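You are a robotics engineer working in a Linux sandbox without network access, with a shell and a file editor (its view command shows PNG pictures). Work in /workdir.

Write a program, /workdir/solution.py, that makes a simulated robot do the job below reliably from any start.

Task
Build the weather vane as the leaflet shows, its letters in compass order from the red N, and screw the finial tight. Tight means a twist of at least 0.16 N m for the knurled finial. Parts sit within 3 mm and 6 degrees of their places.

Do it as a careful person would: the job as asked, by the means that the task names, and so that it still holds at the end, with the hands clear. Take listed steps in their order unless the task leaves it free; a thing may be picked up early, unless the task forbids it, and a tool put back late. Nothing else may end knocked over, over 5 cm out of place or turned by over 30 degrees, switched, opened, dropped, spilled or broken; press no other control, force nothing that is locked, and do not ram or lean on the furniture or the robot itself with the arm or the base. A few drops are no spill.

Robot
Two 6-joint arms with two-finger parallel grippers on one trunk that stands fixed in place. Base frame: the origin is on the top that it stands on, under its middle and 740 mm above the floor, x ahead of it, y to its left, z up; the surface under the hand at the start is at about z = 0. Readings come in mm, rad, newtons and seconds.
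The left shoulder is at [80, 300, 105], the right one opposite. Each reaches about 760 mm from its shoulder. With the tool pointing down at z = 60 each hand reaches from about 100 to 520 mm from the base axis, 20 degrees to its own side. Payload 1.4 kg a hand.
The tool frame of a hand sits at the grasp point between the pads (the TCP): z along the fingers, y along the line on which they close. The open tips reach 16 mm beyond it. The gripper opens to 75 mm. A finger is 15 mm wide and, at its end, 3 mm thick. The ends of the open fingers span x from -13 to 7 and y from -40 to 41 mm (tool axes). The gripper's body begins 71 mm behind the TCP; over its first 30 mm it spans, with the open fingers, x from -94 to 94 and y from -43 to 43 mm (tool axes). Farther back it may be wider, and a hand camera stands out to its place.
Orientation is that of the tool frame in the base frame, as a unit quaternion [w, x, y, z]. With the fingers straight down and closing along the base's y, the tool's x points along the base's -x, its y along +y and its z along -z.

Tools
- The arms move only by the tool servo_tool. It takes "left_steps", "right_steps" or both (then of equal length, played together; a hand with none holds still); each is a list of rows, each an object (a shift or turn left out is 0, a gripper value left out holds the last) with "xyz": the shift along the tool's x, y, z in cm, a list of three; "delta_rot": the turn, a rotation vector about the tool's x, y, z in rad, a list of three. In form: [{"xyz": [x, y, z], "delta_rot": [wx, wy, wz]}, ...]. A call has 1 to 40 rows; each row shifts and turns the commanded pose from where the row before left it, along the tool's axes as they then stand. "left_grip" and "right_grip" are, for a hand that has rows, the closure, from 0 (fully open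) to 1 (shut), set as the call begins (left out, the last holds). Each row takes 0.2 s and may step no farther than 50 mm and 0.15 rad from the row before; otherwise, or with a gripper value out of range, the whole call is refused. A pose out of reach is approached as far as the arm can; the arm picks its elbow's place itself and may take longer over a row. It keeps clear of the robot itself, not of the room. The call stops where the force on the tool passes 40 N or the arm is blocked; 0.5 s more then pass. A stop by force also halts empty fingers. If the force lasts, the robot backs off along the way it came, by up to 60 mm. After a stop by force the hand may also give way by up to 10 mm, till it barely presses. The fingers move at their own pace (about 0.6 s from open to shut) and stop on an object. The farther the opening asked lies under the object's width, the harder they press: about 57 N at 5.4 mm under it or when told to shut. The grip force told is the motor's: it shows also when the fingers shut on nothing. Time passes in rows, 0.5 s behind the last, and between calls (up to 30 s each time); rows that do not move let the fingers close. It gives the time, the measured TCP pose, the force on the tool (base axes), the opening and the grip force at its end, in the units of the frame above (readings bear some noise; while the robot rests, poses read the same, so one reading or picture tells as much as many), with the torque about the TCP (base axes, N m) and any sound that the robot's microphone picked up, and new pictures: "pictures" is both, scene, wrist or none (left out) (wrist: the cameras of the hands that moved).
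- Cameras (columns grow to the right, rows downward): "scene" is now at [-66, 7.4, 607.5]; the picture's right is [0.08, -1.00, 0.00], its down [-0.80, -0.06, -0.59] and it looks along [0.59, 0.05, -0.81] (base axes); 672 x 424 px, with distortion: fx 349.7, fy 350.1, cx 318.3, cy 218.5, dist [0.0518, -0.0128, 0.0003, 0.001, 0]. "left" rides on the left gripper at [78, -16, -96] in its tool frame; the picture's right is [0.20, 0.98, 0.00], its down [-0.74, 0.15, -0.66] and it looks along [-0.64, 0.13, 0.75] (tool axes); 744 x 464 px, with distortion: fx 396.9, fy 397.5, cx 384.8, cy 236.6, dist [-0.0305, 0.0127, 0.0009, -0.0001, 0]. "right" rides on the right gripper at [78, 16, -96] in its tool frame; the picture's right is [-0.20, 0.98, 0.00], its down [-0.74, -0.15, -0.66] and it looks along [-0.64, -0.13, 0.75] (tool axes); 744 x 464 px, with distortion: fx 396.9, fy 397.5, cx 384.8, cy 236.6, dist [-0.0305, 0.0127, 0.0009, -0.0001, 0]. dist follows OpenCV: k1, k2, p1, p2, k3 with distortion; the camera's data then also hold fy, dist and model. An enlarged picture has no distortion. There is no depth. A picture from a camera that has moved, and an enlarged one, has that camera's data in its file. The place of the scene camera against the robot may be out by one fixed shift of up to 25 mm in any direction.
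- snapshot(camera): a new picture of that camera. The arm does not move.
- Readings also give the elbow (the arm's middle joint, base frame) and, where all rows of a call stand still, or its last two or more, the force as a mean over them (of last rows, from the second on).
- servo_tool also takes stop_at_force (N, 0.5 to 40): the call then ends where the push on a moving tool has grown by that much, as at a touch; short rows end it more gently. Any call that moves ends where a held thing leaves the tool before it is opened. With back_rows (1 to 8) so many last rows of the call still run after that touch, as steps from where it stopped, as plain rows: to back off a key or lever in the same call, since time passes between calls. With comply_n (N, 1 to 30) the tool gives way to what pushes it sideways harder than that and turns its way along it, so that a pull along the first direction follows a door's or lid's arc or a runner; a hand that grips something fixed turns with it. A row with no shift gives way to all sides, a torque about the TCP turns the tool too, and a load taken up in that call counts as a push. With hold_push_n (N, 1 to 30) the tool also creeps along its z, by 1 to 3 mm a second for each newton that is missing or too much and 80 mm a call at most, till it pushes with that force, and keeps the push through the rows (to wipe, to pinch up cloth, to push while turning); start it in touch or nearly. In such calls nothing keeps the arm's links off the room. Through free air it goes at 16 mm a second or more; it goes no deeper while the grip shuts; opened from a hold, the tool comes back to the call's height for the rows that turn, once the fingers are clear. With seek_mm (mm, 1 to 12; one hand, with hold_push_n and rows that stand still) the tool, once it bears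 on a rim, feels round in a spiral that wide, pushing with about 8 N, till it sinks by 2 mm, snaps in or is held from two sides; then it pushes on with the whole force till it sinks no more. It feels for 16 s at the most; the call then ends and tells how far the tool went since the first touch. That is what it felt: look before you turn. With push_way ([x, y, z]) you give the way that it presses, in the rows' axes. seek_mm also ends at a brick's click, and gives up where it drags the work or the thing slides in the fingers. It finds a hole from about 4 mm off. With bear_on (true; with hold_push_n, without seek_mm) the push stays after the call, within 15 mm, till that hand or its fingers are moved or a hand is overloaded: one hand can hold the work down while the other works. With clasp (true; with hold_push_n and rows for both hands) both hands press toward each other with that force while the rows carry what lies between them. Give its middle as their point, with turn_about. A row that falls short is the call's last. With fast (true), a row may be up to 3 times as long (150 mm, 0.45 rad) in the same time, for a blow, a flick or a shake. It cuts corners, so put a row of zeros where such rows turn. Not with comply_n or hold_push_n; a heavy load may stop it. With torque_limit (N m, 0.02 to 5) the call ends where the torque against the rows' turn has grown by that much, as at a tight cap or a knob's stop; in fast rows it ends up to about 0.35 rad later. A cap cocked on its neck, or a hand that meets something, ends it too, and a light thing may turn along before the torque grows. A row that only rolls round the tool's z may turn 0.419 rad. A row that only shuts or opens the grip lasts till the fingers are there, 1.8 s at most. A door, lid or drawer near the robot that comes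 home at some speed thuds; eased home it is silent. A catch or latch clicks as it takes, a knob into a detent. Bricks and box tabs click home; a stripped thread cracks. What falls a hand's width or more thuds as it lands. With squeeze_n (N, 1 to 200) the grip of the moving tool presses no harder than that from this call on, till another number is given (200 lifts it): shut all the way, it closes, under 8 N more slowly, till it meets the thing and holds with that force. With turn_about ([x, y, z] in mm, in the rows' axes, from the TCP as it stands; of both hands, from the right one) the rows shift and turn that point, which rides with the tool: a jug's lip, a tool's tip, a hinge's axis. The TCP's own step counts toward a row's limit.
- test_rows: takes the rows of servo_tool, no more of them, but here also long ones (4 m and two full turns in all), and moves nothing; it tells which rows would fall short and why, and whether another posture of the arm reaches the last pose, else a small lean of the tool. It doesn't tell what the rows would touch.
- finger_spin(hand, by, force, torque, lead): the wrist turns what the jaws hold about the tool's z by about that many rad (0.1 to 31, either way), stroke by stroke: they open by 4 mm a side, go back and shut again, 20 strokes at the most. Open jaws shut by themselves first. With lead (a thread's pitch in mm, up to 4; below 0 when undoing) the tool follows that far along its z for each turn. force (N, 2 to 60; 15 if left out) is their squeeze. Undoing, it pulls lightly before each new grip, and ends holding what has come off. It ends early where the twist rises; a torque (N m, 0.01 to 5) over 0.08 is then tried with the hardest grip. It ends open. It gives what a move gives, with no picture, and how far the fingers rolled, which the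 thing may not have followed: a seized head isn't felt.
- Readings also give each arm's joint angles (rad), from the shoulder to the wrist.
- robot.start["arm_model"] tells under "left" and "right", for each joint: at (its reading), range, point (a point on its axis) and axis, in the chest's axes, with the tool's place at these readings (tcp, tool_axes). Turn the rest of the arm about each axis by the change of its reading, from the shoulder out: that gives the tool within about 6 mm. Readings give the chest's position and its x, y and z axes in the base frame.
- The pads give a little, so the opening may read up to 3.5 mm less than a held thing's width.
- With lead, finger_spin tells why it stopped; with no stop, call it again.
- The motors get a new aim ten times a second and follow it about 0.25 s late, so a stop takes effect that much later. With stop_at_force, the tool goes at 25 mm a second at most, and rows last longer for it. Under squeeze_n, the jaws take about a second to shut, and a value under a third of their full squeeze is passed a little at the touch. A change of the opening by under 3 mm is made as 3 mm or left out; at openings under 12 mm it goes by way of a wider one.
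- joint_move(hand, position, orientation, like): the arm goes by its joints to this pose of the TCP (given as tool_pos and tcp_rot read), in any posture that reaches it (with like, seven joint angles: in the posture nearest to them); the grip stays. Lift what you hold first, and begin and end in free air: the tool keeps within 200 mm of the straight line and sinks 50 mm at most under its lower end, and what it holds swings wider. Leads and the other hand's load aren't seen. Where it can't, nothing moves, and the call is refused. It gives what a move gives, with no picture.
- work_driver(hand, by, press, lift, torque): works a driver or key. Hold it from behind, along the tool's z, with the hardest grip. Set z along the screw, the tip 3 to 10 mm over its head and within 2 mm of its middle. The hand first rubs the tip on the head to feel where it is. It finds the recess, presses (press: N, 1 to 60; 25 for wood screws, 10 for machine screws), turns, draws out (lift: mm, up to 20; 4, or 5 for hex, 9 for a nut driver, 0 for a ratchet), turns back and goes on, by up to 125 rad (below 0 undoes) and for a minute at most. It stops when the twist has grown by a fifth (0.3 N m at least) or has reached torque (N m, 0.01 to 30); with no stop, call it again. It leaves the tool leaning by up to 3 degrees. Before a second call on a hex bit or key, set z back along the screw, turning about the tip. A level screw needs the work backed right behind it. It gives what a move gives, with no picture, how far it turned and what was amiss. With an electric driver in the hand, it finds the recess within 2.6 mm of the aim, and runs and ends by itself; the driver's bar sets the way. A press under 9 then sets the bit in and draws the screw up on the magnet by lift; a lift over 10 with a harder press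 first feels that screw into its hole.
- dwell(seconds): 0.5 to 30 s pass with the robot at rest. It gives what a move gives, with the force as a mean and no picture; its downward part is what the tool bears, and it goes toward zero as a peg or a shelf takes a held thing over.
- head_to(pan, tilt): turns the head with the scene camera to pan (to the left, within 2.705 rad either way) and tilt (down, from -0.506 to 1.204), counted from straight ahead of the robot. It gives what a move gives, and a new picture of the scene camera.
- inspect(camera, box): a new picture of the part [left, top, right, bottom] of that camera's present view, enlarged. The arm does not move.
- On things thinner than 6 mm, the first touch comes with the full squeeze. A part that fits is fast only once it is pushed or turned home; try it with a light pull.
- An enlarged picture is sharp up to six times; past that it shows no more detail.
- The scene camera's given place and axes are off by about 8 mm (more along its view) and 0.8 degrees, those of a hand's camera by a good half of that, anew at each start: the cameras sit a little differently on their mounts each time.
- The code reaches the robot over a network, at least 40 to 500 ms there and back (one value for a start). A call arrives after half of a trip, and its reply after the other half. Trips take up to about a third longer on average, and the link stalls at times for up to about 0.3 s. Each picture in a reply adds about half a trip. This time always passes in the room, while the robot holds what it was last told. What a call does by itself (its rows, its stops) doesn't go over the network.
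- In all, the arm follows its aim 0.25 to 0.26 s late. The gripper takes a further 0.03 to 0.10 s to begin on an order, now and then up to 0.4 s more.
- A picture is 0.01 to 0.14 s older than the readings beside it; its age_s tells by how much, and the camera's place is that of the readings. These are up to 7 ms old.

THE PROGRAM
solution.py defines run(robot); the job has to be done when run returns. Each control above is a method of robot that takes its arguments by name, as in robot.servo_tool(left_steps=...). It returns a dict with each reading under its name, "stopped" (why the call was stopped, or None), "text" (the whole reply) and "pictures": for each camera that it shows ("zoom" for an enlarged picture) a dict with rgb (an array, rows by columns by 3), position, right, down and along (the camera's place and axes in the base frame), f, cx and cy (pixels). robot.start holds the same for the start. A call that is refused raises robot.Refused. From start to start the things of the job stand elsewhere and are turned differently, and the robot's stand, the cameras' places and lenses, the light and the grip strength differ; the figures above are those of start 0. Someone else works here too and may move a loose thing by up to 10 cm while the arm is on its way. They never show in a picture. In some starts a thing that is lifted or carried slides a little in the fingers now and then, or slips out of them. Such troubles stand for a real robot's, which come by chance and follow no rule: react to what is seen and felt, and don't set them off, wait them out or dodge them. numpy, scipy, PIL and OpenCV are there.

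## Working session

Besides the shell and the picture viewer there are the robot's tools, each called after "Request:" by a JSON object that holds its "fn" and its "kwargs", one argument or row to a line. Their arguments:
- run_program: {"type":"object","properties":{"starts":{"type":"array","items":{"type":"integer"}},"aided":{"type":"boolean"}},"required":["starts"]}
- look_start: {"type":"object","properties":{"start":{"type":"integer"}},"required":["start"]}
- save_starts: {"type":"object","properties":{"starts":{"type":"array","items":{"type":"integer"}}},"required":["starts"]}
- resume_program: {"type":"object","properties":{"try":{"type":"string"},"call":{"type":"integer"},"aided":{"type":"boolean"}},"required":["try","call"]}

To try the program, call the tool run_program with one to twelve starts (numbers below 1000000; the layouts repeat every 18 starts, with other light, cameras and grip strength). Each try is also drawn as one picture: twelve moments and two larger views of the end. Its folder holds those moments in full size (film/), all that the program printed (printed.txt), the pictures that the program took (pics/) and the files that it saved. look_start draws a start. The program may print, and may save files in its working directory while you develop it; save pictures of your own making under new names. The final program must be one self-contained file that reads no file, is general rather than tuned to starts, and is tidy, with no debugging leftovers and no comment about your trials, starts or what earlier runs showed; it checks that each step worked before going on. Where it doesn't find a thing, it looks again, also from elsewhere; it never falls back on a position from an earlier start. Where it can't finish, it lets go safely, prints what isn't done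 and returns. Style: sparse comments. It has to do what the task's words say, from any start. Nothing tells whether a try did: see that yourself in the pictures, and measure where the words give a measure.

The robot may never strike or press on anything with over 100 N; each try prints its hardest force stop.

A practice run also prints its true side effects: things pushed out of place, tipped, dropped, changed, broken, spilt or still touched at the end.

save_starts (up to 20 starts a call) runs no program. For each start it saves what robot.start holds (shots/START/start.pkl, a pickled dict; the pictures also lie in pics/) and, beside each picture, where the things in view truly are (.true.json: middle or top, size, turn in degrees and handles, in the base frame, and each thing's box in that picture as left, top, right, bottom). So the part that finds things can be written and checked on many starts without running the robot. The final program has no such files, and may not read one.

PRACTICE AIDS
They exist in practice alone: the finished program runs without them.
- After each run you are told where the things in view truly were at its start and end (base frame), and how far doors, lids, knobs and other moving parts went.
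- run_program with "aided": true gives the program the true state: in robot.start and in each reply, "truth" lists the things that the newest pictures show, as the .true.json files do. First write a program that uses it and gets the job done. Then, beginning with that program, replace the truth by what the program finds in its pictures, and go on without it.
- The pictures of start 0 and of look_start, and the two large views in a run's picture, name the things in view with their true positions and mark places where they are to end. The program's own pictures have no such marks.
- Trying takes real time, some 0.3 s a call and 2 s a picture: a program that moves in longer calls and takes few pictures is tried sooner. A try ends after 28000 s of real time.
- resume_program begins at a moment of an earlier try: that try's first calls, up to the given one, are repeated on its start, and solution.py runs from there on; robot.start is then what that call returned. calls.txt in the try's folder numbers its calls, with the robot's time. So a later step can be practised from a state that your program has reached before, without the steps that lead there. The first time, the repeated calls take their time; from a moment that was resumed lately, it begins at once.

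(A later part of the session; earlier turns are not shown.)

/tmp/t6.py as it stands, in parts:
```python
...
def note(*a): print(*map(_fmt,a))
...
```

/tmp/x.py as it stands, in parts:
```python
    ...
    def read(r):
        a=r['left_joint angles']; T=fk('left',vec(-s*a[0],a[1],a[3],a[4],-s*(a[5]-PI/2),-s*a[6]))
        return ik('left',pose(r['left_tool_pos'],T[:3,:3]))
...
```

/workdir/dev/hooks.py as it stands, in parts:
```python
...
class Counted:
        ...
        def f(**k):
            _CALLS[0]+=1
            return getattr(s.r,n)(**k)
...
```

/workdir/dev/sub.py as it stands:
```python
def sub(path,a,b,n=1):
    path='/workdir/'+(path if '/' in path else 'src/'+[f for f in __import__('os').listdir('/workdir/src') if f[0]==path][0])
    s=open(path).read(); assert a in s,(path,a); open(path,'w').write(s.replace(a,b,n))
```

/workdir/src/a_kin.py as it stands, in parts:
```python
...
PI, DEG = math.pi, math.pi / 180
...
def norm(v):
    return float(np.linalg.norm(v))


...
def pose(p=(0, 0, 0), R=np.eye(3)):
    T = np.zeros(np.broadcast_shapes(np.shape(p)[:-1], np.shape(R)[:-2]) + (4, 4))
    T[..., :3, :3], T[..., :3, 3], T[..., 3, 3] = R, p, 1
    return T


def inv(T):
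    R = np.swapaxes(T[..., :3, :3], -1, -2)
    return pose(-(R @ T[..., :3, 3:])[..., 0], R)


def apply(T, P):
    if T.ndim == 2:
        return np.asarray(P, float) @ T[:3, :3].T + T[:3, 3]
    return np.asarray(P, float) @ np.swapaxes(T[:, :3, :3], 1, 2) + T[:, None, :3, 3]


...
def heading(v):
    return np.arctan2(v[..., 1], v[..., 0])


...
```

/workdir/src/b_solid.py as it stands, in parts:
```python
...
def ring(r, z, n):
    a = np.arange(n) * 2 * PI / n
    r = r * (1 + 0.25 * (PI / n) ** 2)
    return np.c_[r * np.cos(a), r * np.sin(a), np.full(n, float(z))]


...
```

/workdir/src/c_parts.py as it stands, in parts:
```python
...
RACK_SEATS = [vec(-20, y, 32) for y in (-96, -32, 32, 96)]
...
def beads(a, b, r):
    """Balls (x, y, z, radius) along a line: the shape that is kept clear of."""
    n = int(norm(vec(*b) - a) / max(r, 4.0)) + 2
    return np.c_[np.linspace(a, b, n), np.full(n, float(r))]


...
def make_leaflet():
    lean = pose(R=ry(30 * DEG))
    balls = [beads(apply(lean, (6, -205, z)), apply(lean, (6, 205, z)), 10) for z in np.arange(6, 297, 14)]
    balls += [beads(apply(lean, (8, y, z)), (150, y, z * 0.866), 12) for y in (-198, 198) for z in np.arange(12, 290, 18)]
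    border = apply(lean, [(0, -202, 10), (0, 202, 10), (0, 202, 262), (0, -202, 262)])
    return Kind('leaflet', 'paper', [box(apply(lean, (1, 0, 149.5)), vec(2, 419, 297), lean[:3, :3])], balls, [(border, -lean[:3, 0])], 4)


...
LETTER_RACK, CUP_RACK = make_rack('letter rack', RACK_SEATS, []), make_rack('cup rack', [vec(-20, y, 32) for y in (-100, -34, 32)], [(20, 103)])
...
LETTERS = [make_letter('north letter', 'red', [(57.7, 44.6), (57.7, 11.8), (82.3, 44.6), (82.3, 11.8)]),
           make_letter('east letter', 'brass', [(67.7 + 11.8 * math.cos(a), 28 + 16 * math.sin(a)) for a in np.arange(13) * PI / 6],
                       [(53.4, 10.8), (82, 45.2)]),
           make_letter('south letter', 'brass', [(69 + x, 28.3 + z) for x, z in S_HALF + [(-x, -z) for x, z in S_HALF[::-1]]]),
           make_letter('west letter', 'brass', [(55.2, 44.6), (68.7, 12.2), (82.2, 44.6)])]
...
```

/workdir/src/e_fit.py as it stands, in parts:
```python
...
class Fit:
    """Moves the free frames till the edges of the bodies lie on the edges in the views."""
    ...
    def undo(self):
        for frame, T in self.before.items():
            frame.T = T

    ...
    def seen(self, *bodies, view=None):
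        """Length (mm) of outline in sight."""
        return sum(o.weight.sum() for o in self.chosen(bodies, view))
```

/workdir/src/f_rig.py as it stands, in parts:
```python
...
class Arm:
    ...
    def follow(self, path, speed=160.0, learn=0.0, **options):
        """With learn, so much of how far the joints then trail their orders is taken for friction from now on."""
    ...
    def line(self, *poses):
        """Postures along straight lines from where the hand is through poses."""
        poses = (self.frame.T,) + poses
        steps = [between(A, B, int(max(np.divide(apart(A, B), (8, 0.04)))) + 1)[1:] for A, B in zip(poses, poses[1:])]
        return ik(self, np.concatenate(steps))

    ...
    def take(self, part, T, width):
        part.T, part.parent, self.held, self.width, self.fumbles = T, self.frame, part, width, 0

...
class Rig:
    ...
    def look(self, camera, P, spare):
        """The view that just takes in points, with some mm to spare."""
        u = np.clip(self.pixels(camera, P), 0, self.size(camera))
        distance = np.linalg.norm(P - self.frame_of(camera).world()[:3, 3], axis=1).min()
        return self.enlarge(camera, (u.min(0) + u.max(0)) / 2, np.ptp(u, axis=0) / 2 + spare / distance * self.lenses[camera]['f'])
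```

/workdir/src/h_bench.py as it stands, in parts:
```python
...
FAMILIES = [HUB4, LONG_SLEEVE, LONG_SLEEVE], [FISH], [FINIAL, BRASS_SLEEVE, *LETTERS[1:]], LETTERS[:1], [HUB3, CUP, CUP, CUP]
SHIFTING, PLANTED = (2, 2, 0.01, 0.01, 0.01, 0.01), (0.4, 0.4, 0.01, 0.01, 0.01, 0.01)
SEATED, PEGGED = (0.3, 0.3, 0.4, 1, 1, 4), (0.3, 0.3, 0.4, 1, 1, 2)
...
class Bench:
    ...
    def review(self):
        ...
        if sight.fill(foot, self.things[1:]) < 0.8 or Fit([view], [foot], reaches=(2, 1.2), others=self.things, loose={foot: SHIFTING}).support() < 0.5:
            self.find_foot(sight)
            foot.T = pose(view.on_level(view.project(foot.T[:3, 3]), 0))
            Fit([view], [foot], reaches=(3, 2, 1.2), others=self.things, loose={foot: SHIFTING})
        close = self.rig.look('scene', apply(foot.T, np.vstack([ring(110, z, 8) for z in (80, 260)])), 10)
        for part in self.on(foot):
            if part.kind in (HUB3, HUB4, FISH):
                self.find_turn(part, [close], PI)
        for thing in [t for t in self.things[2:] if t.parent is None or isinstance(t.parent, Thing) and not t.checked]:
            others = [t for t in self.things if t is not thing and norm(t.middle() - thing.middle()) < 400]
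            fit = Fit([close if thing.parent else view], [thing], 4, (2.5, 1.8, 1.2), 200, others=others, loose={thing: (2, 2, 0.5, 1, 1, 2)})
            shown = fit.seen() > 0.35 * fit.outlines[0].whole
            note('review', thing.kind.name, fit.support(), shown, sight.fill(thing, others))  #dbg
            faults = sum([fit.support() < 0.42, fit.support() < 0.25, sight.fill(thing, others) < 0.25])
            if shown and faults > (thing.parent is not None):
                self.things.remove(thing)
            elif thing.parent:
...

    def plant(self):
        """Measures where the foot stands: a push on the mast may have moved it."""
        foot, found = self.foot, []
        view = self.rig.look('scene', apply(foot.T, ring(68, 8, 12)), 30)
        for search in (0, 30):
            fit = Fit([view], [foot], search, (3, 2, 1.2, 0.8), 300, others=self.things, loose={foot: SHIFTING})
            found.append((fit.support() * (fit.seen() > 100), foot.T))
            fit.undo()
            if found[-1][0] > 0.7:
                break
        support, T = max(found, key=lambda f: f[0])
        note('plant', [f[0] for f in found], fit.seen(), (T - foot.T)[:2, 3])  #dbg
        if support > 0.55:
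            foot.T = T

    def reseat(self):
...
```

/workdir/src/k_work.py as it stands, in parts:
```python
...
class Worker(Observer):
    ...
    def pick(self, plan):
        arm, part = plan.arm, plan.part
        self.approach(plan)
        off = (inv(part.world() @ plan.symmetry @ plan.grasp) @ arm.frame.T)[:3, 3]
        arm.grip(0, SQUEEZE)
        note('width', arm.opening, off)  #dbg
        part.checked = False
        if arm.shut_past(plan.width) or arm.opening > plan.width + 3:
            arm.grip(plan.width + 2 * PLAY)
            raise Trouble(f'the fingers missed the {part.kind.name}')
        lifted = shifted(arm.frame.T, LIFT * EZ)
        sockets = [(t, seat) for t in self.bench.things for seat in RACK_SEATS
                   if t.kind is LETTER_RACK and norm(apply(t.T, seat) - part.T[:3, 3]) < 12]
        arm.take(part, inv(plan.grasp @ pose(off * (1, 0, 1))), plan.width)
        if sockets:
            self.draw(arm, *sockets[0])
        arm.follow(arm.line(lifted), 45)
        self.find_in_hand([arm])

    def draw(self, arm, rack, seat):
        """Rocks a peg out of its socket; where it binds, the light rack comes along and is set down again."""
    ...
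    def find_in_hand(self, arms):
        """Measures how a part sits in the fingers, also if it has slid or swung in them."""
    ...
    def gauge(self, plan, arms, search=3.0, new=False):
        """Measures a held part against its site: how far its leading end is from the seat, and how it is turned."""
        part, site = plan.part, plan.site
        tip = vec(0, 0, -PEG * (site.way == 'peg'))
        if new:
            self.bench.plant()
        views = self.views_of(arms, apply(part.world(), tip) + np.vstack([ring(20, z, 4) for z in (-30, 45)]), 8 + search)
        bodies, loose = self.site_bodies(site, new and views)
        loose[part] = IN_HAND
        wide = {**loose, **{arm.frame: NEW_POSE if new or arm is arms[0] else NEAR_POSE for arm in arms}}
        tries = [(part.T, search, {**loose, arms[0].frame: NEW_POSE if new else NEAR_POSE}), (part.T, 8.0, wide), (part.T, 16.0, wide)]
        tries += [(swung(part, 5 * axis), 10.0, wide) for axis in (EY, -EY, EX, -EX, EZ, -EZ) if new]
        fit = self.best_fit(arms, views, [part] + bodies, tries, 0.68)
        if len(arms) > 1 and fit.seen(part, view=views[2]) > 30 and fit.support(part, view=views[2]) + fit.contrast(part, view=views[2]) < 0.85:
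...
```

```bash
cd /workdir && cat src/j_look.py
```

```text
# ---------------------------------------------------------------- moving about and looking

NEW_POSE, NEAR_POSE, AT_REST = (6, 6, 6, 3, 3, 3), (2, 2, 2, 0.8, 0.8, 0.8), (1.4, 1.4, 1.4, 0.5, 0.5, 0.5)


def camera_turns(view, things, span):
    """Some turns of a camera, the likeliest first, that bring the outlines of things onto edges."""
    outlines = [Outline(view, t, things, int(t.solid.radius), False) for t in things]
    if sum(len(o.P) for o in outlines) < 20:
        return []
    u, normal, weight = (np.concatenate([getattr(o, name) for o in outlines]) for name in ('u', 'normal', 'weight'))
    rays = np.c_[u - view.centre, np.full(len(u), view.f)]
    sectors = np.round(heading(normal) / (PI / 8)).astype(int) % 8
    maps = view.edge_maps(4)
    swings = np.linspace(-span, span, 2 * int(span / 0.01) + 1)
    turns = np.stack(grid(swings, swings, swings[::2]), 1)
    scores = []
    for R in np.array_split(Rot.from_rotvec(turns).as_matrix(), len(swings)):
        x, y = np.clip((view.pixels(rays @ R) + 0.5) / 4, 0, view.size // 4 - 1).astype(int).T
        scores.append(weight @ maps[sectors[:, None], y, x])
    scores, found = np.concatenate(scores) * (1 - 0.1 * (turns ** 2).sum(1) / span ** 2), []
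    for _ in range(6):
        found.append(turns[scores.argmax()])
        scores[np.linalg.norm(turns - found[-1], axis=1) < 2 * DEG] = 0
    return found


def rocked(kind, angles):
    """Turns of a part about its own axes, by some degrees either way, that leave most of its edges near their places."""
    return [turning(rot(axis * angle * DEG), kind.solid.P.mean(0)) for angle in angles for axis in (EY, -EY, EX, -EX, EZ, -EZ)]


class Observer:
    def __init__(self, rig, bench):
        self.rig, self.bench, self.arms = rig, bench, rig.arms

    def travel(self, arm, goal, opening=None, clear=True):
        """Takes an arm to a posture; the other arm is parked first if it is in the way."""
        bench, width, load = self.bench, opening or arm.opening, arm.load()
        self.rig.aim = arm, goal
        shared, alone = (bench.obstacles(arm, alone=a).of_arm(arm, goal[None], width, load)[0] for a in (False, True))
        if alone < -2 or arm.margin(goal) < 0.01:
            raise Trouble(f'the {arm.hand} arm has no room where it has to go')
        path = find_path(arm, goal, bench.obstacles(arm), width, load) if shared >= min(alone, 15) else None
        if path is None and clear:
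            self.park(self.arms[OTHER[arm.hand]], False)
            return self.travel(arm, goal, opening, False)
        if path is None:
            raise Trouble(f'the {arm.hand} arm finds no free way')
        arm.follow(path[1:], 170, learn=0.5, **arm.jaws(opening))

    def arrive(self, arm, T, away, opening=None):
        """Takes a hand to T and locates it. Where that is narrow, it first stops short, along the vector away, and locates it there."""
        Q = ik(arm, shifted(T, np.arange(4)[:, None] * 20 * away))
        room = self.bench.obstacles(arm, alone=True).of_arm(arm, Q, opening or arm.opening, arm.load())
        k = np.argmax(np.minimum(room, 16) - np.arange(4) - 50 * (arm.margin(Q) < 0.05))
        self.rig.aim = arm, Q[0]
        if room[0] < -2 or arm.margin(Q[0]) < 0.01:
            raise Trouble(f'the {arm.hand} arm has no room where it has to go')
        self.travel(arm, Q[k], opening)
        if k:
            self.locate(arm)
            arm.come(T, -20 * k * away, 60)
        return self.locate(arm)

    def park(self, arm, clear=True):
        if norm(arm.q - PARK[arm.hand]) > 0.15:
            self.travel(arm, PARK[arm.hand], clear=clear)

    def calibrate_camera(self, arm):
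        """Finds where a hand's camera sits against its fingers."""
        pairs = []
        for opening in (25, OPEN):
            arm.grip(opening)
            tips = [(x, y * (opening / 2 + 8), z) for x in (-25, 7) for y in (-1, 1) for z in (-20, 16)]
            view = self.rig.look(arm.hand, apply(arm.frame.T, tips), 10)
            view.blockers = []
            pairs += [(view, Frame(finger.T, arm.frame, solid=finger.solid)) for finger in arm.fingers]
        fit = Fit([], [], search=10, pairs=pairs, loose={arm.mount: (4, 4, 4, 0.4, 0.4, 0.4)})
        note('mount', arm.hand, fit.support(), arm.mount.T[:3, 3])  #dbg

    def calibrate_arm(self, arm):
        """Learns an arm's reading error from postures high over the large things."""
        large = [t for t in self.bench.things if t.kind.colour in ('green', 'wood')]
        for thing in sorted(large, key=lambda t: -SIDE[arm.hand] * t.T[1, 3]):
            Q, _, cost = self.posts(arm, thing.T[:3, 3], (380, 440, 500), (36, 46, 56))
            if np.isfinite(cost.min()):
                self.travel(arm, Q[cost.argmin()])
                view, seen = self.locate(arm)
                if seen and thing.kind is CUP_RACK:
                    self.check_rack(arm, view, thing, seen)
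        self.park(arm)

    def check_rack(self, arm, view, rack, seen):
        """Finds which way round the cup rack stands."""
        start, found = rack.T, []
        for turn in (0, PI):
            rack.T = start @ pose(R=rz(turn))
            fit = Fit([view, self.bench.sight.view], list({rack, *seen}), 0, WIDE_REACHES, 300, others=self.bench.things, loose={rack: FLAT, arm.frame: NEW_POSE})
            found.append((fit.support(rack), rack.T, arm.frame.T))
            fit.undo()
        note('rack', [f[0] for f in found])  #dbg
        _, rack.T, arm.frame.T = max(found, key=lambda f: f[0])
        arm.learn()

    def locate(self, arm):
        """Finds a hand's true pose from the known things that its camera sees; gives the view and those things."""
        view = self.rig.enlarge(arm.hand, vec(0, 0), self.rig.size(arm.hand))
        dump(self, [arm], [view], [], {}, 0, ())  #dbg
        return view, self.locate_in(arm, view)

    def locate_in(self, arm, view):
        eye, start = view.frame.world(), arm.frame.T
        near = [t for t in self.bench.things if t.kind is not LEAFLET and all(t is not a.held for a in self.arms.values())
                and view.inside(view.project(t.balls()[:, :3])).mean() > 0.05 and norm(t.middle() - eye[:3, 3]) < 700]
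        best = 0, start, []
        for turn in camera_turns(view, near, (5 if arm.fixes else 10) * DEG):
            arm.frame.T = turning(rot(eye[:3, :3] @ turn), eye[:3, 3]) @ start
            arm.frame.expect(start, NEW_POSE if arm.fixes else 2 * vec(*NEW_POSE))
            fit = Fit([view], near, search=18, reaches=(9, 7, 5, 3.5, 2.5, 1.8), most=110, others=[arm.held] * bool(arm.held))
            sure = [t for t in near if fit.support(t) > 0.5]
            bounds = (9, 3.5 * DEG) if len(sure) < 2 else (12 + len(sure), (3.5 + 0.4 * len(sure)) * DEG)
            likely = any(max(np.divide(apart(T, arm.frame.T), bounds)) < 1 for T in (start, fk(arm, arm.read + arm.bias)))
            if (likely or len(sure) > 1 and not arm.fixes) and arm.plausible() and sum(map(fit.seen, sure)) > 150 and fit.crosswise(*sure) > 18:
                best = max(best, (fit.support(), arm.frame.T, sure), key=lambda b: b[0])
            if best[0] > 0.65:
                break
        note('locate', arm.hand, best[0], len(near), len(best[2]), vec(*apart(start, best[1])) / (1, DEG))  #dbg
        arm.frame.T = best[1] if best[0] > 0.5 else start
        show('locate', [view], near)  #dbg
        if best[0] > 0.5:
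            arm.learn()
        arm.update()
        return best[2] if best[0] > 0.5 else []

    def views_of(self, arms, P, spare):
        return [self.rig.look(camera, P, spare) for camera in ['scene'] + [arm.hand for arm in arms]]

    def measure(self, arms, views, bodies, loose, search=3.0, context=()):
        """Fits bodies and hands to views from the scene camera and the cameras of some arms, the working one first."""
        dump(self, arms, views, bodies, loose, search, context)  #dbg
        pairs = list(context) + [(view, body) for view in views for body in bodies]
        pairs += [(view, finger) for view in views for finger in arms[0].fingers if view.frame is not arms[0].mount]
        others = [t for t in self.bench.things if t not in bodies]
        loose = {**{arm.frame: AT_REST for arm in arms}, arms[0].frame: NEAR_POSE, **loose}
        fit = Fit([], bodies, search, (3.5, 2.5, 1.6, 1.0, 0.7) if search > 4 else (2.0, 1.3, 0.9, 0.7), 240, pairs, others, loose)
        note('measure', [(b.kind.name[:6], [f'{fit.support(b, view=v):.2f}/{fit.seen(b, view=v):.0f}' for v in views]) for b in bodies],  #dbg
             [np.r_[f.T[:3, 3] - T[:3, 3], apart(f.T, T)[1] / DEG] for f, T in fit.before.items()])  #dbg
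        show('measure', views, bodies + arms[0].fingers)  #dbg
        return fit

    def posts(self, arm, target, distances, rises):
        """Postures, the present one first, from which a hand's camera would face a point; the camera's poses; their costs."""
        distance, azimuth, rise = grid(distances, np.arange(-2.2, 2.21, 0.2) + heading(target - BASE[arm.hand]), vec(*rises) * DEG)
        R = tool_rot(azimuth, 62 * DEG - rise)
        sight = (rz(azimuth) @ ry(rise))[..., 0]
        Q = ik(arm, pose(target - sight * distance[:, None] - R @ arm.mount.T[:3, 3], R))
        Q = np.vstack([arm.q, Q[arm.margin(Q) > 0.17]])
        eyes = fk(arm, Q) @ arm.mount.T
        ray = target - eyes[:, :3, 3]
        fit = (unit(ray) * (fk(arm, Q)[:, :3, :3] @ ry(-28 * DEG) @ EZ)).sum(1) > 0.992
        obstacles = self.bench.obstacles(arm, alone=True, extra=self.bench.swept([CUP, FISH, *LETTERS]))
        fit[fit] = obstacles.of_arm(arm, Q[fit], OPEN) > 24
        cost = np.linalg.norm(ray, axis=1) / 250 + 2 * (unit(ray) @ unit(target - self.rig.scene.world()[:3, 3])) ** 2
        return Q, eyes[:, :3, 3], np.where(fit, cost + arm.shyness(fk(arm, Q)), np.inf)

    def hidden_share(self, eyes, P, blockers):
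        """For each eye, the share of some points that is hidden by solids at their poses."""
        shares = np.zeros(len(eyes))
        for k, eye in enumerate(eyes):
            shares[k] = np.any([solid.hides(apply(inv(T), eye), apply(inv(T), P), grow=1) for solid, T in blockers] + [0 * P[:, 0]], 0).mean()
        return shares

    def look_out(self, P, distances, part=None):
        """Takes a free hand to where its camera sees some points well; gives the arm and its view of the table."""
        options, target = [], P.mean(0)
        blockers = [(t.solid, t.world()) for t in self.bench.things if t is not part and norm(t.middle() - target) < t.solid.radius + 120]
        for arm in [a for a in self.arms.values() if a.held is None]:
            Q, eyes, cost = self.posts(arm, target, distances, (30, 42, 54, 66))
            live = np.argsort(cost)[:min(50, np.isfinite(cost).sum())]
            cost[live] += 5 * self.hidden_share(eyes[live], P, blockers)
            if part and part.kind is FISH:
                cost[live] += 4 - 4 * abs(unit(eyes[live] - target) @ part.T[:3, 1])
            options += [(cost[k], arm, Q[k]) for k in live]
        if not options:
            return None, None
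        _, arm, q = min(options, key=lambda o: o[0])
        self.travel(arm, q, OPEN)
        return arm, Sight(self.locate(arm)[0], self.bench.wall)

    def examine(self, part):
        """Looks at a loose part from close by; one that isn't there is forgotten."""
        bench, kind = self.bench, part.kind
        part.checked, seen = True, Thing(kind, part.T)
        arm, close = self.look_out(apply(part.T, core_of(kind)[::3]), (180, 220, 270, 330), part)
        if arm:
            self.best_pose(arm, part, close)
        if part.quality < 0.4:
            bench.things.remove(part)
            bench.ghosts = bench.ghosts[-9:] + [seen]
            raise Trouble(f'the {kind.name} is not where it was seen')
        if arm:
            arm.learn()
        if arm and kind is FISH:
            self.right_way_up(arm, part)

    def best_pose(self, arm, part, close):
        """Gives a loose part the pose that fits a close view and the scene camera's picture best."""
        bench, kind = self.bench, part.kind
        others = [t for t in bench.things if t is not part and (t.parent or norm(t.middle() - part.middle()) < t.solid.radius + 160)]
        sights, starts = [close, bench.sight][:2 - part.disturbed], [part.T]
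        frees = [sight.free(kind.colour, others, BASES) for sight in sights]
        for sight, free in zip(sights, frees):
            around = free & sight.mask(np.r_[part.middle(), kind.solid.radius / 2 + 20][None])
            for seed in sight.seeds(around, 8.0, 1):
                starts += [t.T for leaning in (False, True) for _, t in sight.best(kind, seed, free, others, leaning)[:3]]

        def rated(T):
            thing = Thing(kind, T)
            fit = Fit([s.view for s in sights], [thing], 14, WIDE_REACHES[1:], 200, others=others, loose={thing: (10, 10, 8, 10, 10, 10), arm.frame: AT_REST})
            ratings = []
            for sight, free, outline in zip(sights, frees, fit.outlines):
                thing.quality = sight.quality(outline, others)
                ratings.append(sight.rate(thing, free, others))
            result = np.average(ratings, weights=(2, 1)[:len(sights)]), thing.T, arm.frame.T
            fit.undo()
            return result

        found = [rated(T) for T in starts]
        for _ in range(2):
            rating, T, _ = max(found, key=lambda f: f[0])
            found += [rated(T @ S) for S in rocked(kind, (13, 28))] if 0.25 < rating < 0.62 else []
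        part.quality, T, arm.frame.T = max(found, key=lambda f: f[0])
        note('examine', kind.name, [f[0] for f in found], vec(*apart(part.T, T)) / (1, DEG), T[:3, 3], T[2, :3])  #dbg
        part.T = T
        show('examine', [s.view for s in sights], [part])  #dbg

    def right_way_up(self, arm, fish):
        """The fish's eye is above its middle line."""
        view = self.rig.look(arm.hand, apply(fish.T, [(x, 0, z) for x in (-70, -20) for z in (-5, 31)]), 6)
        flipped = fish.T @ pose((0, 0, 26), rx(PI))
        patch = np.stack(grid(np.arange(-8, 8.1, 0.5), [0], np.arange(-5, 5.1, 0.5)), 1) + (-36, 0, 13)
        u = view.project(apply(fish.T, patch)).astype(np.float32)
        light = cv2.remap(view.smooth[..., 0], u[:, :1], u[:, 1:], cv2.INTER_LINEAR)[:, 0]
        dark = light < 0.6 * np.median(light)
        note('eye', dark.sum(), patch[dark].mean(0) if dark.any() else '')  #dbg
        show('eye', [view], [fish])  #dbg
        if dark.sum() > 6 and patch[dark, 2].mean() < 12:
            fish.T = flipped

    def look_around(self):
        """Searches the table with the hands' cameras till all parts are known."""
        bench = self.bench
        scene = bench.sight
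        pixels = [scene.view.project(apply(bench.foot.T, (0, 0, z))) for z in (100, 0)]
        for colour in dict.fromkeys(kind.colour for kind in bench.missing(PARTS)):
            pixels += scene.seeds(scene.free(colour, bench.things, BASES), 8.0, 1)
        for spot in [scene.view.on_level(u, 0) for u in pixels] + [vec(x, y, 0) for x in (480, 230) for y in (0, 260, -260, 450, -450)]:
            if not bench.missing(PARTS):
                return
            arm, sight = self.look_out(spot + ring(50, 5, 8), (280, 340, 400))
            if arm:
                known = list(bench.things)
                bench.hunt(sight)
                for thing in bench.things:
                    thing.disturbed |= thing not in known
                show('around', [sight.view], bench.things)  #dbg
```

```bash
cd /workdir && grep -h " drawn " runs/039*/log.txt runs/038*/log.txt | cut -c1-130 | head -70
```

```text
648s c324 i164 drawn 3 -2.71 0.83 [1.86 1.45 0.1]
744s c379 i201 drawn 3 -10.7 0.85 [5.73 3.17 -7.88]
833s c432 i231 drawn 3 -6.88 0.86 [0.04 4.41 -2.71]
1026s c521 i287 drawn 3 -6.45 0.81 [-4.39 3.42 -1.03]
464s c243 i87 drawn 3 0.74 0.78 [1.74 0.58 0.61]
652s c346 i140 drawn 3 2.02 0.83 [0.57 -0.53 1.95]
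830s c441 i190 drawn 3 -2.17 0.86 [3.6 2.9 -2.78]
1002s c530 i225 drawn 3 1.18 0.9 [0.61 0.19 0.98]
590s c291 i95 drawn 3 -2.68 0.89 [1.06 1.07 -2.53]
721s c357 i119 drawn 3 -2.98 0.9 [2.27 1.07 -3.06]
859s c434 i156 drawn 3 -2.34 0.93 [0.68 0.39 -2.04]
993s c504 i190 drawn 3 -2.19 0.92 [0.45 1.36 -1.8]
454s c251 i86 drawn 3 -2.66 0.84 [4.04 0.57 -2.14]
590s c337 i137 drawn 3 -3.88 0.88 [1.5 0.98 -3.61]
712s c413 i179 drawn 3 -2.18 0.94 [2.1 1.81 -2.17]
888s c506 i227 drawn 3 -1.98 0.9 [-0.36 2.13 -1.47]
447s c243 i93 drawn 3 -1.94 0.86 [-1.92 0.01 -0.62]
525s c296 i122 drawn 3 -4.73 0.81 [1.07 2.1 -4.47]
640s c362 i157 drawn 3 -2.51 0.91 [-1.31 0.71 -2.22]
798s c455 i194 drawn 3 -2.12 0.95 [-4.05 0.64 -1.69]
555s c326 i103 drawn 3 -3.32 0.87 [3.46 2.13 -3.39]
670s c399 i134 drawn 3 -2.18 0.84 [1.45 2.42 -2.23]
754s c452 i158 drawn 3 -3.91 0.86 [0.94 6.69 -3.46]
943s c547 i196 drawn 3 -2.6 0.88 [-0.18 6.24 -1.84]
507s c239 i85 drawn 3 -3.02 0.9 [1.87 4.73 -2.75]
583s c294 i109 drawn 3 -1.53 0.75 [1.02 6.74 -2.13]
736s c373 i149 drawn 3 -3.06 0.92 [1.18 8.07 -2.6]
880s c472 i217 drawn 3 0.88 0.72 [2.37 7.03 0.86]
470s c233 i103 drawn 3 0.76 0.89 [-2.12 1.04 2.26]
704s c356 i193 drawn 3 0.35 0.82 [-6.72 0.96 0.77]
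872s c447 i274 drawn 3 -1.7 0.93 [-1.91 1.95 -2.19]
1067s c534 i325 drawn 3 0.4 0.96 [-3.91 -0.15 0.47]
698s c390 i150 drawn 3 -3.71 0.9 [2.52 3.47 -3.55]
767s c445 i175 drawn 3 -2.54 0.84 [2.95 3.88 -3.14]
838s c501 i199 drawn 3 -2.59 0.9 [1.62 3.69 -1.33]
1065s c611 i254 drawn 3 -1.35 0.73 [3.39 4.43 -1.42]
496s c249 i96 drawn 3 -2.3 0.87 [-0.31 1.39 -1.24]
608s c314 i122 drawn 3 -1.69 0.88 [0 1.67 -2.6]
771s c403 i166 drawn 3 -1.5 0.89 [-1.63 1.84 -1.31]
981s c496 i218 drawn 3 -0.97 0.91 [-1.44 1.55 -0.88]
471s c223 i75 drawn 3 -3.08 0.83 [3.71 1.9 -3.18]
552s c274 i102 drawn 3 4.16 0.37 [-0.16 8.98 9.08]
822s c397 i214 drawn 3 19.8 0.61 [-5.43 -2.67 15.1]
851s c403 i216 drawn 4.5 20.7 0.54 [-3.14 -0.1 12.8]
885s c410 i218 drawn 6 8.16 0.74 [-3.29 -3.48 4.15]
522s c278 i97 drawn 3 -2.36 0.86 [1.6 0.88 -2.05]
691s c374 i133 drawn 3 -2.34 0.9 [1.67 1.47 -1.99]
816s c448 i177 drawn 3 -2.5 0.85 [1.78 2.98 -3.08]
1019s c545 i230 drawn 3 -3.01 0.79 [0.38 3.71 -3.06]
```

```bash
cd /workdir && cat src/e_fit.py | sed -n 150,267p
```

```text
        peak = (mid >= lo) & (mid > hi) & (mid > view.floor) & (across < 0.55 * mid + 0.3 * view.floor)
        worth = peak * mid / (mid + 4 * view.floor) * np.exp(-(s[2:-2] / reach) ** 2)
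        r, j = np.arange(len(n)), worth.argmax(1)
        lo, mid, hi = lo[r, j], mid[r, j], hi[r, j]
        fine = np.clip(0.5 * (lo - hi) / np.minimum(lo - 2 * mid + hi, -1e-6), -0.5, 0.5)
        self.target = ((self.u + self.shift) * n).sum(1) + s[2:-2][j] + fine
        self.found = peak[r, j] * mid / (mid + 1.5 * view.floor)

    def misses(self):
        """Distances (mm) from the matched edges, with the points and their gradients in the world."""
        cam = self.view.frame.world()
        X = apply(self.body.world(), self.P)
        C = apply(inv(cam), X)
        r = ((self.view.pixels(C) * self.normal).sum(1) - self.target) * self.mm
        g = np.c_[self.normal, -(self.normal * C[:, :2]).sum(1) / C[:, 2]]
        return r, X, g @ cam[:3, :3].T

    def support(self):
        """The share of the outline that lies on an edge."""
        if not len(self.P):
            return 0.0
        r = self.misses()[0]
        good = (self.found > 0) * np.exp(-(r / (0.3 + 0.9 * self.mm)) ** 4)
        return float((good * self.weight).sum() / self.weight.sum())


class Fit:
    """Moves the free frames till the edges of the bodies lie on the edges in the views."""

    def __init__(self, views, bodies, search=0.0, reaches=(2.5, 1.8, 1.2, 0.8, 0.6), most=500, pairs=None, others=(), loose=None):
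        self.before = {frame: frame.T for frame in loose or {}}
        for frame in self.before:
            frame.expect(frame.T, loose[frame])
        self.pairs = pairs or [(v, b) for v in views for b in bodies]
        frames = [f for v, b in self.pairs for f in v.frame.chain() + b.chain() if f.sigma is not None]
        self.frames = list(dict.fromkeys(frames))
        for k, reach in enumerate(reaches):
            self.outlines = [Outline(v, b, list(bodies) + list(others), most) for v, b in self.pairs]
            if k == 0 and search:
                self.find_shifts(search)
            for o in self.outlines:
                o.match(reach)
            if k == 0 and search:
                self.step(None)
            for _ in range(3):
                self.step(reach)
        for frame in self.before:
            frame.expect(frame.T, None)

    def undo(self):
        for frame, T in self.before.items():
            frame.T = T

    def find_shifts(self, search):
        """Bodies that can only move together against a camera are looked for together."""
        groups = {}
        for o in self.outlines:
            if len(o.P) > 5:
                apart = set(o.view.frame.chain()) ^ set(o.body.chain())
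                loose = frozenset(f for f in apart if f.sigma is not None and f.sigma[:3].max() > 1.5)
                if loose:
                    groups.setdefault((o.view, loose), []).append(o)
        for group in groups.values():
            mm = float(np.median(np.concatenate([o.mm for o in group])))
            scale = int(np.clip(round(max(0.55, search / 25) / mm), 1, 6))
            reach = max(2, int(search / mm / scale))
            d = np.arange(-reach, reach + 1)
            total = sum(o.scores(scale, reach) + CONTRAST * o.contrasts(scale, reach) for o in group)
            total *= 1 - 0.12 * (d ** 2 + d[:, None] ** 2) / reach ** 2
            y, x = np.unravel_index(total.argmax(), total.shape)
            for o in group:
                o.shift = vec(d[x], d[y]) * scale

    def step(self, reach):
        n = 6 * len(self.frames)
        H, b = np.zeros((n, n)), np.zeros(n)
        worlds = [f.world() for f in self.frames]
        for o in self.outlines:
            if not len(o.P):
                continue
            r, X, g = o.misses()
            w = o.weight * o.found / 12.0 / (0.1 ** 2 + (0.35 * o.mm) ** 2)
            if reach:
                w = w / (1 + (r / (0.25 * reach + 0.4 * o.mm)) ** 2) ** 2
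            J = np.zeros((len(r), n))
            for k, (f, W) in enumerate(zip(self.frames, worlds)):
                sign = (f in o.body.chain()) - (f in o.view.frame.chain())
                if sign:
                    J[:, 6 * k:6 * k + 3] = sign * g @ W[:3, :3]
                    J[:, 6 * k + 3:6 * k + 6] = sign * np.cross(X - W[:3, 3], g) @ W[:3, :3]
            H += J.T @ (J * w[:, None])
            b += J.T @ (w * r)
        for k, f in enumerate(self.frames):
            A = np.kron(np.eye(2), f.T[:3, :3]) / f.sigma[:, None]
            H[6 * k:6 * k + 6, 6 * k:6 * k + 6] += A.T @ A
            b[6 * k:6 * k + 6] += A.T @ (offset(f.mean, f.T) / f.sigma)
        if n:
            d = -np.linalg.solve(H, b)
            for k, f in enumerate(self.frames):
                f.T = f.T @ pose(d[6 * k:6 * k + 3], rot(d[6 * k + 3:6 * k + 6]))

    def chosen(self, bodies, view):
        return [o for o in self.outlines if (not bodies or o.body in bodies) and view in (None, o.view)]

    def support(self, *bodies, view=None):
        """The share of the outlines, of some bodies or of all, that lies on edges."""
        return sum(o.support() * o.weight.sum() for o in self.chosen(bodies, view)) / max(self.seen(*bodies, view=view), 1e-9)

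    def contrast(self, *bodies, view=None):
        return sum(o.contrasts(2, 0).item() for o in self.chosen(bodies, view)) / max(self.seen(*bodies, view=view), 1e-9)

    def crosswise(self, *bodies):
        """Length (mm) of outline that runs across the main direction of the rest."""
        return np.linalg.eigvalsh(sum(o.normal.T @ (o.normal * o.weight[:, None]) for o in self.chosen(bodies, None)))[0]

    def seen(self, *bodies, view=None):
        """Length (mm) of outline in sight."""
        return sum(o.weight.sum() for o in self.chosen(bodies, view))
```

```bash
cd /workdir && cp -r src bak/src12 && cat > /tmp/e.py <<'EOF'
exec(open('/workdir/dev/sub.py').read())
sub('c', '''    border = apply(lean, [(0, -202''', '''    balls += [beads((0, y, 0), (150, y, 0), 16) for y in (-202, 202)]
    border = apply(lean, [(0, -202''')
sub('h', '''    def plant(self):
        """Measures where the foot stands: a push on the mast may have moved it."""
        foot, found = self.foot, []
        view = self.rig.look('scene', apply(foot.T, ring(68, 8, 12)), 30)
        for search in (0, 30):
            fit = Fit([view], [foot], search, (3, 2, 1.2, 0.8), 300, others=self.things, loose={foot: SHIFTING})
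            found.append((fit.support() * (fit.seen() > 100), foot.T))
            fit.undo()
            if found[-1][0] > 0.7:
                break
        support, T = max(found, key=lambda f: f[0])
        note('plant', [f[0] for f in found], fit.seen(), (T - foot.T)[:2, 3])  #dbg
        if support > 0.55:
            foot.T = T
''', '''    def socket_of(self, part):
        """The rack and the seat in it that a letter stands in, if it does."""
        racks = [t for t in self.things if t.kind is LETTER_RACK and part.kind in LETTERS and part.parent is None]
        return next(((rack, seat) for rack in racks for seat in RACK_SEATS if norm(apply(rack.T, seat) - part.T[:3, 3]) < 12), (None, None))

    def plant(self, stand):
        """Measures where the foot or a rack stands: a push or a pull may have moved it."""
        start, found, balls = stand.T, [], stand.balls()
        view = self.rig.look('scene', balls[balls[:, 2] < 15, :3], 36)
        for search in (0, 30):
            fit = Fit([view], [stand], search, (3, 2, 1.2, 0.8), 300, others=self.things, loose={stand: SHIFTING if stand is self.foot else SLIDING})
            found.append((fit.support() * (fit.seen() > 100), stand.T))
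            fit.undo()
            if found[-1][0] > 0.7:
                break
        support, T = max(found, key=lambda f: f[0])
        note('plant', stand.kind.name, [f[0] for f in found], fit.seen(), (T - start)[:2, 3], (heading(T[:3, 0]) - heading(start[:3, 0])) / DEG)  #dbg
        if support > 0.55:
            for letter in [t for t in self.things if self.socket_of(t)[0] is stand]:
                letter.T = T @ inv(start) @ letter.T
            stand.T = T
''')
sub('h', '''SHIFTING, PLANTED = (2, 2, 0.01, 0.01, 0.01, 0.01), (0.4, 0.4, 0.01, 0.01, 0.01, 0.01)''',
 '''SHIFTING, PLANTED, SLIDING = (2, 2, 0.01, 0.01, 0.01, 0.01), (0.4, 0.4, 0.01, 0.01, 0.01, 0.01), (3, 3, 0.01, 0.01, 0.01, 2)''')
sub('h', '''        for thing in [t for t in self.things[2:] if t.parent is None or isinstance''', '''        for rack in [t for t in self.things if t.kind.colour == 'wood']:
            self.plant(rack)
        for thing in [t for t in self.things[2:] if t.parent is None or isinstance''')
sub('k', '''        sockets = [(t, seat) for t in self.bench.things for seat in RACK_SEATS
                   if t.kind is LETTER_RACK and norm(apply(t.T, seat) - part.T[:3, 3]) < 12]
        arm.take(part, inv(plan.grasp @ pose(off * (1, 0, 1))), plan.width)
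        if sockets:
            self.draw(arm, *sockets[0])
        arm.follow(arm.line(lifted), 45)
        self.find_in_hand([arm])
''', '''        rack, seat = self.bench.socket_of(part)
        arm.take(part, inv(plan.grasp @ pose(off * (1, 0, 1))), plan.width)
        if rack:
            self.draw(arm, rack, seat)
        arm.follow(arm.line(lifted), 45)
        self.find_in_hand([arm])
        if rack:
            self.bench.plant(rack)
''')
sub('k', 'self.bench.plant()', 'self.bench.plant(self.bench.foot)', 2)
sub('k', '        bench.plant()', '        bench.plant(bench.foot)')
EOF
python3 /tmp/e.py; grep -n "plant(" src/*; cat dev/sub.py; grep -n "__bool__\|__len__" src/*
```

```text
src/h_bench.py:115:            self.plant(rack)
src/h_bench.py:142:    def plant(self, stand):
src/k_work.py:87:            self.bench.plant(rack)
src/k_work.py:193:            self.bench.plant(self.bench.foot)
src/k_work.py:208:            self.bench.plant(self.bench.foot)
src/k_work.py:405:        bench.plant(bench.foot)
def sub(path,a,b,n=1):
    path='/workdir/'+(path if '/' in path else 'src/'+[f for f in __import__('os').listdir('/workdir/src') if f[0]==path][0])
    s=open(path).read(); assert a in s,(path,a); open(path,'w').write(s.replace(a,b,n))
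```

```bash
cd /workdir && cat src/f_rig.py
```

```text
# ---------------------------------------------------------------- driving the robot

class Trouble(Exception):
    """A step did not work out."""


class Stopped(Trouble):
    """A move ended early."""


STILL = [{'xyz': [0, 0, 0]}]
FRICTION = vec(9, 20, 22, 23, 15, 13) / 1000
SIDE_STEP = vec(10, 12, 14, 20, 20, 20) / 1000
FIX_SPREAD, BIAS_SPREAD = vec(3, 3, 3, 0.012, 0.012, 0.012), np.r_[vec(0.7, 0.9, 0.9, 2.6, 1.6, 2.2) * DEG, 3, 3, 3]
OPEN = 75.0
LINKS = [Solid([lathe([(r, -r), (r, length + r * 0.8)], 10)], step=200) for r, length in ((50, UPPER), (50, FORE), (42, WRIST), (45, 55))]


def camera_pose(picture):
    U, _, V = np.linalg.svd(np.c_[picture['right'], picture['down'], picture['along']])
    return pose(picture['position'], U @ V)


def frame_along(a, b):
    z = unit(b - a)
    x = unit(np.cross(z, (0.3, 0.5, 0.81)))
    return pose(a, np.c_[x, np.cross(z, x), z])


class Arm:
    """One arm. Postures given to it are true ones; it allows for its own reading error and for joint friction."""

    def __init__(self, rig, hand):
        self.rig, self.hand = rig, hand
        self.frame = Frame(pose())
        self.fingers = [Frame(pose(), self.frame, solid=FINGERS[s]) for s in (1, -1)]
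        self.body = Frame(pose(), self.frame, solid=BODIES[hand])
        self.links = [Frame(pose(), solid=s) for s in LINKS]
        self.fixes, self.bias, self.base = [], np.zeros(6), BASE[hand]
        self.mishaps, self.held, self.width, self.fumbles = [], None, 0.0, 0
        self.lag, self.way = {1: FRICTION.copy(), -1: -FRICTION}, np.zeros(6)
        self.update()
        self.home = self.order = self.read
        self.mount = Frame(inv(fk(self, self.read)) @ camera_pose(rig.robot.start['pictures'][hand]), self.frame)

    def update(self):
        reply, hand, s = self.rig.reply, self.hand, SIDE[self.hand]
        a = reply[hand + '_joint angles']
        T = fk(self, vec(-s * a[0], a[1], a[3], a[4], -s * (a[5] - PI / 2), -s * a[6]))
        self.read = ik(self, pose(self.base - BASE[hand] + reply[hand + '_tool_pos'], T[:3, :3]))
        self.opening = float(reply[hand + '_gripper_width'])
        self.q = self.read + self.error(self.read)
        shoulder, elbow, wrist, H, self.frame.T = arm_points(self, self.q)
        self.frame.expect(self.frame.T, None)
        for finger, side in zip(self.fingers, (1, -1)):
            finger.T = pose((0, side * self.opening / 2, 0))
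        joints = [shoulder, elbow, wrist, H[:3, 3], apply(H, (-55, 0, 0))]
        for link, a, b in zip(self.links, joints, joints[1:]):
            link.T = frame_along(a, b)

    def error(self, q):
        """True minus read joint angles: a bias, and what it left over at the nearest postures where the truth was seen."""
        if not self.fixes:
            return np.zeros_like(q)
        at, true = map(np.array, zip(*self.fixes))
        w = 1 / (((q[..., None, :] - at) ** 2).sum(-1) + 1e-3) ** 2
        rest = w @ offset(fk(self, at + self.bias), true) / (w.sum(-1, keepdims=True) + 1)
        T = fk(self, q + self.bias)
        return ik(self, pose(T[..., :3, 3] + rest[..., :3], Rot.from_rotvec(rest[..., 3:]).as_matrix() @ T[..., :3, :3])) - q

    def plausible(self):
        """Whether the fitted pose of the hand is near enough to its readings, plain or corrected."""
        guesses = (self.as_read(self.read), (28, 11 * DEG)), (fk(self, self.read + self.bias), (20, 7 * DEG))
        return any(max(np.divide(apart(T, self.frame.T), bounds)) < 1 for T, bounds in guesses)

    def learn(self):
        """Takes the fitted pose of the hand as the true one."""
        if not self.plausible():
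            self.update()
            raise Trouble(f'the {self.hand} hand seems too far from its readings')
        self.calibrate([fix for fix in self.fixes if norm(fix[0] - self.read) > 0.3] + [(self.read, self.frame.T)])

    def calibrate(self, fixes):
        """Fits the joints' bias and the base's place to readings with their true poses; at the home posture the two nearly cancel."""
        def slopes(q):
            return offset(fk(self, q), fk(self, q + 1e-4 * np.eye(6))).T / 1e-4

        shift = np.c_[-slopes(self.home)[:3], np.eye(3)]
        A = np.vstack([(np.c_[slopes(q), np.zeros((6, 3))] + np.vstack([shift, 0 * shift])) / FIX_SPREAD[:, None] for q, _ in fixes])
        misses = np.concatenate([offset(self.as_read(q), T) / FIX_SPREAD for q, T in fixes])
        found = np.linalg.solve(A.T @ A + np.diag(BIAS_SPREAD ** -2), A.T @ misses)
        self.fixes, self.bias, self.base = fixes, found[:6], BASE[self.hand] + shift @ found
        self.update()

    def as_read(self, q):
        return shifted(fk(self, q), BASE[self.hand] - self.base)

    def margin(self, Q):
        return joint_margin(Q - self.bias)

    def orders(self, path, speed):
        """Joint orders, one a row, that lead through the true postures of path."""
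        path = np.array(path)
        path = np.vstack([self.read, path - self.error(path - self.error(path))])
        dense = np.vstack([path[:1]] + [joint_line(a, b, 3.0)[1:] for a, b in zip(path, path[1:])])
        T = fk(self, dense)
        steps = np.maximum(np.linalg.norm(np.diff(T[:, :3, 3], axis=0), axis=1), 230 * np.linalg.norm(np.diff(dense, axis=0), axis=1))
        along = np.r_[0, np.cumsum(steps + 1e-6)]
        n = int(along[-1] / (0.2 * speed) * 1.2) + 2
        pace = np.minimum(np.minimum(np.arange(1, n + 1) / 2, np.arange(n, 0, -1) / 3.5), 1)
        at = np.r_[0, np.cumsum(pace)] / pace.sum() * along[-1]
        Q = np.array([np.interp(at, along, column) for column in dense.T]).T
        out, mark = [], Q[0]
        for k in range(1, n + 1):
            ahead = Q[min(n, k + 1)] - mark
            moving = abs(ahead) > 0.003
            self.way = np.where(moving, np.sign(ahead), self.way)
            mark = np.where(moving, Q[k], mark)
            out.append(Q[k] + np.where(self.way > 0, self.lag[1], np.where(self.way < 0, self.lag[-1], 0)))
        return out, Q

    def rows(self, orders):
        """Rows that take the commanded pose through joint orders, within the limits of a row, each with the order it ends at."""
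        rows = []
        for start, end in zip([self.order, *orders], orders):
            for count in itertools.count(2):
                Q = np.linspace(start, end, count)
                T = fk(self, Q)
                if np.max([np.divide(apart(A, B), (48, 0.145)) for A, B in zip(T, T[1:])]) <= 1:
                    break
            rows += [({'xyz': (d[:3, 3] / 10).round(9).tolist(), 'delta_rot': rotvec(d[:3, :3]).round(9).tolist()}, q)
                     for d, q in zip(inv(T[:-1]) @ T[1:], Q[1:])]
        return rows

    def send(self, orders, **options):
        rows = self.rows(in_range(orders))
        for k in range(0, len(rows), 40):
            steps, ends = zip(*rows[k:k + 40])
            try:
                reply = self.rig.call('servo_tool', **{self.hand + '_steps': list(steps)}, **options)
                why = reply['stopped'] or 'out of reach' in reply['text'] and 'it is out of reach'
            except self.rig.robot.Refused as refusal:
                why = str(refusal)
            self.order = ends[-1]
            if why or abs(self.order - self.read).max() > 0.17:
                note('STOP', why, self.order, self.read, self.rig.reply[self.hand + '_wrist_torque'], [l for l in self.rig.reply['text'].split('\n') if 'reach' in l or 'short' in l])  #dbg
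                if 'torque_limit' in options:
                    self.rig.call('servo_tool', **{self.hand + '_steps': STILL}, **self.jaws(self.width + 2 * PLAY))
                self.way = np.zeros(6)
                if not self.sync(in_range(self.read)) and why:
                    self.order = in_range(self.read)
                raise Stopped(f'the {self.hand} arm did not get where it was sent: {why or "it was held back"}')

    def follow(self, path, speed=160.0, learn=0.0, **options):
        """With learn, so much of how far the joints then trail their orders is taken for friction from now on."""
        self.rig.aim = self, path[-1]
        orders, Q = self.orders(path, speed)
        self.send(orders, **options)
        sure = abs(Q - Q[-1]).max(0) > 0.006
        note('move', self.hand, (self.read - Q[-1]) * 1000, (self.order - self.read) * 1000, self.way, fk(self, self.read)[:3, 3] - fk(self, Q[-1])[:3, 3])  #dbg
        behind = abs(self.order - self.read).max()
        if learn and behind > 0.07:
            note('RESYNC', self.hand, (self.order - self.read) * 1000, self.read)  #dbg
            self.way = np.zeros(6)
            self.sync(in_range(self.read))
            if behind > 0.09:
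                raise Stopped(f'the {self.hand} arm has met something')
        for way, lag in self.lag.items():
            lag += learn * np.clip(self.order - self.read - lag, -0.015, 0.015) * (sure & (self.way == way))
            lag[:] = way * np.clip(way * lag, -0.012, 0.045)

    def line(self, *poses):
        """Postures along straight lines from where the hand is through poses."""
        poses = (self.frame.T,) + poses
        steps = [between(A, B, int(max(np.divide(apart(A, B), (8, 0.04)))) + 1)[1:] for A, B in zip(poses, poses[1:])]
        return ik(self, np.concatenate(steps))

    def come(self, T, way_in, speed=45.0):
        """Arrives at T along the vector way_in, after a side step that gives each joint's friction a known sense."""
        path = ik(self, between(shifted(T, -way_in), T, 4))
        moves = path[-1] - path[0]
        sense = np.where(abs(moves) > 0.003, np.sign(moves), vec(1, 1, 1, -1, 1, 1))
        self.follow([path[0] - sense * np.maximum(0, SIDE_STEP - abs(moves)), *path], speed, learn=1.0)

    def go_on(self, T):
        """Carries the last move on to T, with the joints' friction as it stands."""
        self.send(self.order + np.linspace(0, 1, 4)[1:, None] * (ik(self, T) - self.q))

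    def shake_to(self, T, force):
        """Rocks each joint through its friction about a pose, so that a part that bears on a chamfer can follow it."""
        change = ik(self, T) - self.q
        middle, half = (self.lag[1] + self.lag[-1]) / 2, (self.lag[1] - self.lag[-1]) / 2
        swings = np.sin(np.arange(1, 19)[:, None] * vec(0.7, 0.9, 1.1, 0.8, 1.0, 0.6)) * 1.3 * self.way
        self.way = np.where(change > 0, 1, -1)
        self.send(self.read + change + middle + half * np.vstack([force * swings.clip(-1, 1), self.way]))

    def sync(self, order):
        """Makes the commanded pose a known one, if the robot will."""
        T = self.as_read(order)
        x, y, z, w = Rot.from_matrix(T[:3, :3]).as_quat().tolist()
        try:
            self.rig.call('joint_move', hand=self.hand, position=T[:3, 3].tolist(), orientation=[w, x, y, z],
                          like=[float(a) for a in self.rig.reply[self.hand + '_joint angles']])
        except self.rig.robot.Refused:
            note('sync refused')  #dbg
            return False
        self.order = order
        return True

    def take(self, part, T, width):
        part.T, part.parent, self.held, self.width, self.fumbles = T, self.frame, part, width, 0

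    def shut_past(self, width):
        return self.opening < 0.96 * width - 3.5

    def shyness(self, T):
        """A cost for tool poses like those at which something has gone wrong."""
        cost = np.zeros(T.shape[:-2])
        for M in self.mishaps:
            cost += 4 * np.exp(-((T[..., :3, :3] - M[:3, :3]) ** 2).sum((-1, -2)) / 0.3 - ((T[..., :3, 3] - M[:3, 3]) ** 2).sum(-1) / 70 ** 2)
        return cost

    def load(self):
        return None if self.held is None else np.c_[apply(self.held.T, self.held.kind.balls[:, :3]), self.held.kind.balls[:, 3]]

    def balls(self, Q=None):
        centres, radii = arm_balls(self, self.q[None] if Q is None else Q)
        return np.c_[centres.reshape(-1, 3), np.tile(radii, len(centres))]

    def jaws(self, opening, squeeze=200.0):
        return {} if opening is None else {self.hand + '_grip': float(np.clip(1 - opening / OPEN, 0, 1)), 'squeeze_n': squeeze}

    def grip(self, opening, squeeze=200.0):
        self.send([self.order] * (1 if opening else 3), **self.jaws(opening, squeeze))


class Rig:
    """The robot's arms and cameras."""

    def __init__(self, robot):
        self.robot, self.reply = robot, robot.start
        self.arms = {hand: Arm(self, hand) for hand in SIDE}
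        self.aim = self.arms['left'], self.arms['left'].q
        self.lenses = {name: dict(robot.start['pictures'][name]) for name in ('scene', 'left', 'right')}
        self.head = Frame(camera_pose(self.lenses['scene']))
        self.scene = Frame(pose(), self.head)

    def call(self, tool, **arguments):
        reply = getattr(self.robot, tool)(**arguments)
        if 'left_tool_pos' in reply:
            self.reply = reply
            for arm in self.arms.values():
                arm.update()
        return reply

    def turn_head(self, pan, tilt):
        self.head.T = camera_pose(self.call('head_to', pan=pan, tilt=tilt)['pictures']['scene'])

    def frame_of(self, camera):
        return self.scene if camera == 'scene' else self.arms[camera].mount

    def pixels(self, camera, P):
        """Where points of the world fall in a camera's plain picture."""
        lens, C = self.lenses[camera], apply(inv(self.frame_of(camera).world()), P)
        x = C[..., :2] / np.maximum(C[..., 2:], 10.0)
        r2 = np.minimum((x * x).sum(-1, keepdims=True), 2.0)
        return x * (1 + lens['dist'][0] * r2 + lens['dist'][1] * r2 ** 2) * lens['f'] + (lens['cx'], lens['cy'])

    def size(self, camera):
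        return vec(*self.lenses[camera]['rgb'].shape[1::-1])

    def enlarge(self, camera, middle, half):
        """The view of a box about a pixel, at least half pixels wide and high to either side."""
        size = self.size(camera)
        half = size * np.clip((half / size).max(), 1 / 12, 0.5)
        middle = np.clip(middle, half, size - half)
        picture = self.call('inspect', camera=camera, box=[int(round(x)) for x in (*(middle - half), *(middle + half))])['pictures']['zoom']
        blockers = []
        for hand, arm in self.arms.items():
            blockers += [(f, 1.0) for f in arm.fingers] if hand == camera else [(f, 2.0) for f in arm.fingers + [arm.body] + arm.links]
        return View(picture['rgb'], picture['f'], (picture['cx'], picture['cy']), self.frame_of(camera), blockers)

    def look(self, camera, P, spare):
        """The view that just takes in points, with some mm to spare."""
        u = np.clip(self.pixels(camera, P), 0, self.size(camera))
        distance = np.linalg.norm(P - self.frame_of(camera).world()[:3, 3], axis=1).min()
        return self.enlarge(camera, (u.min(0) + u.max(0)) / 2, np.ptp(u, axis=0) / 2 + spare / distance * self.lenses[camera]['f'])
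```

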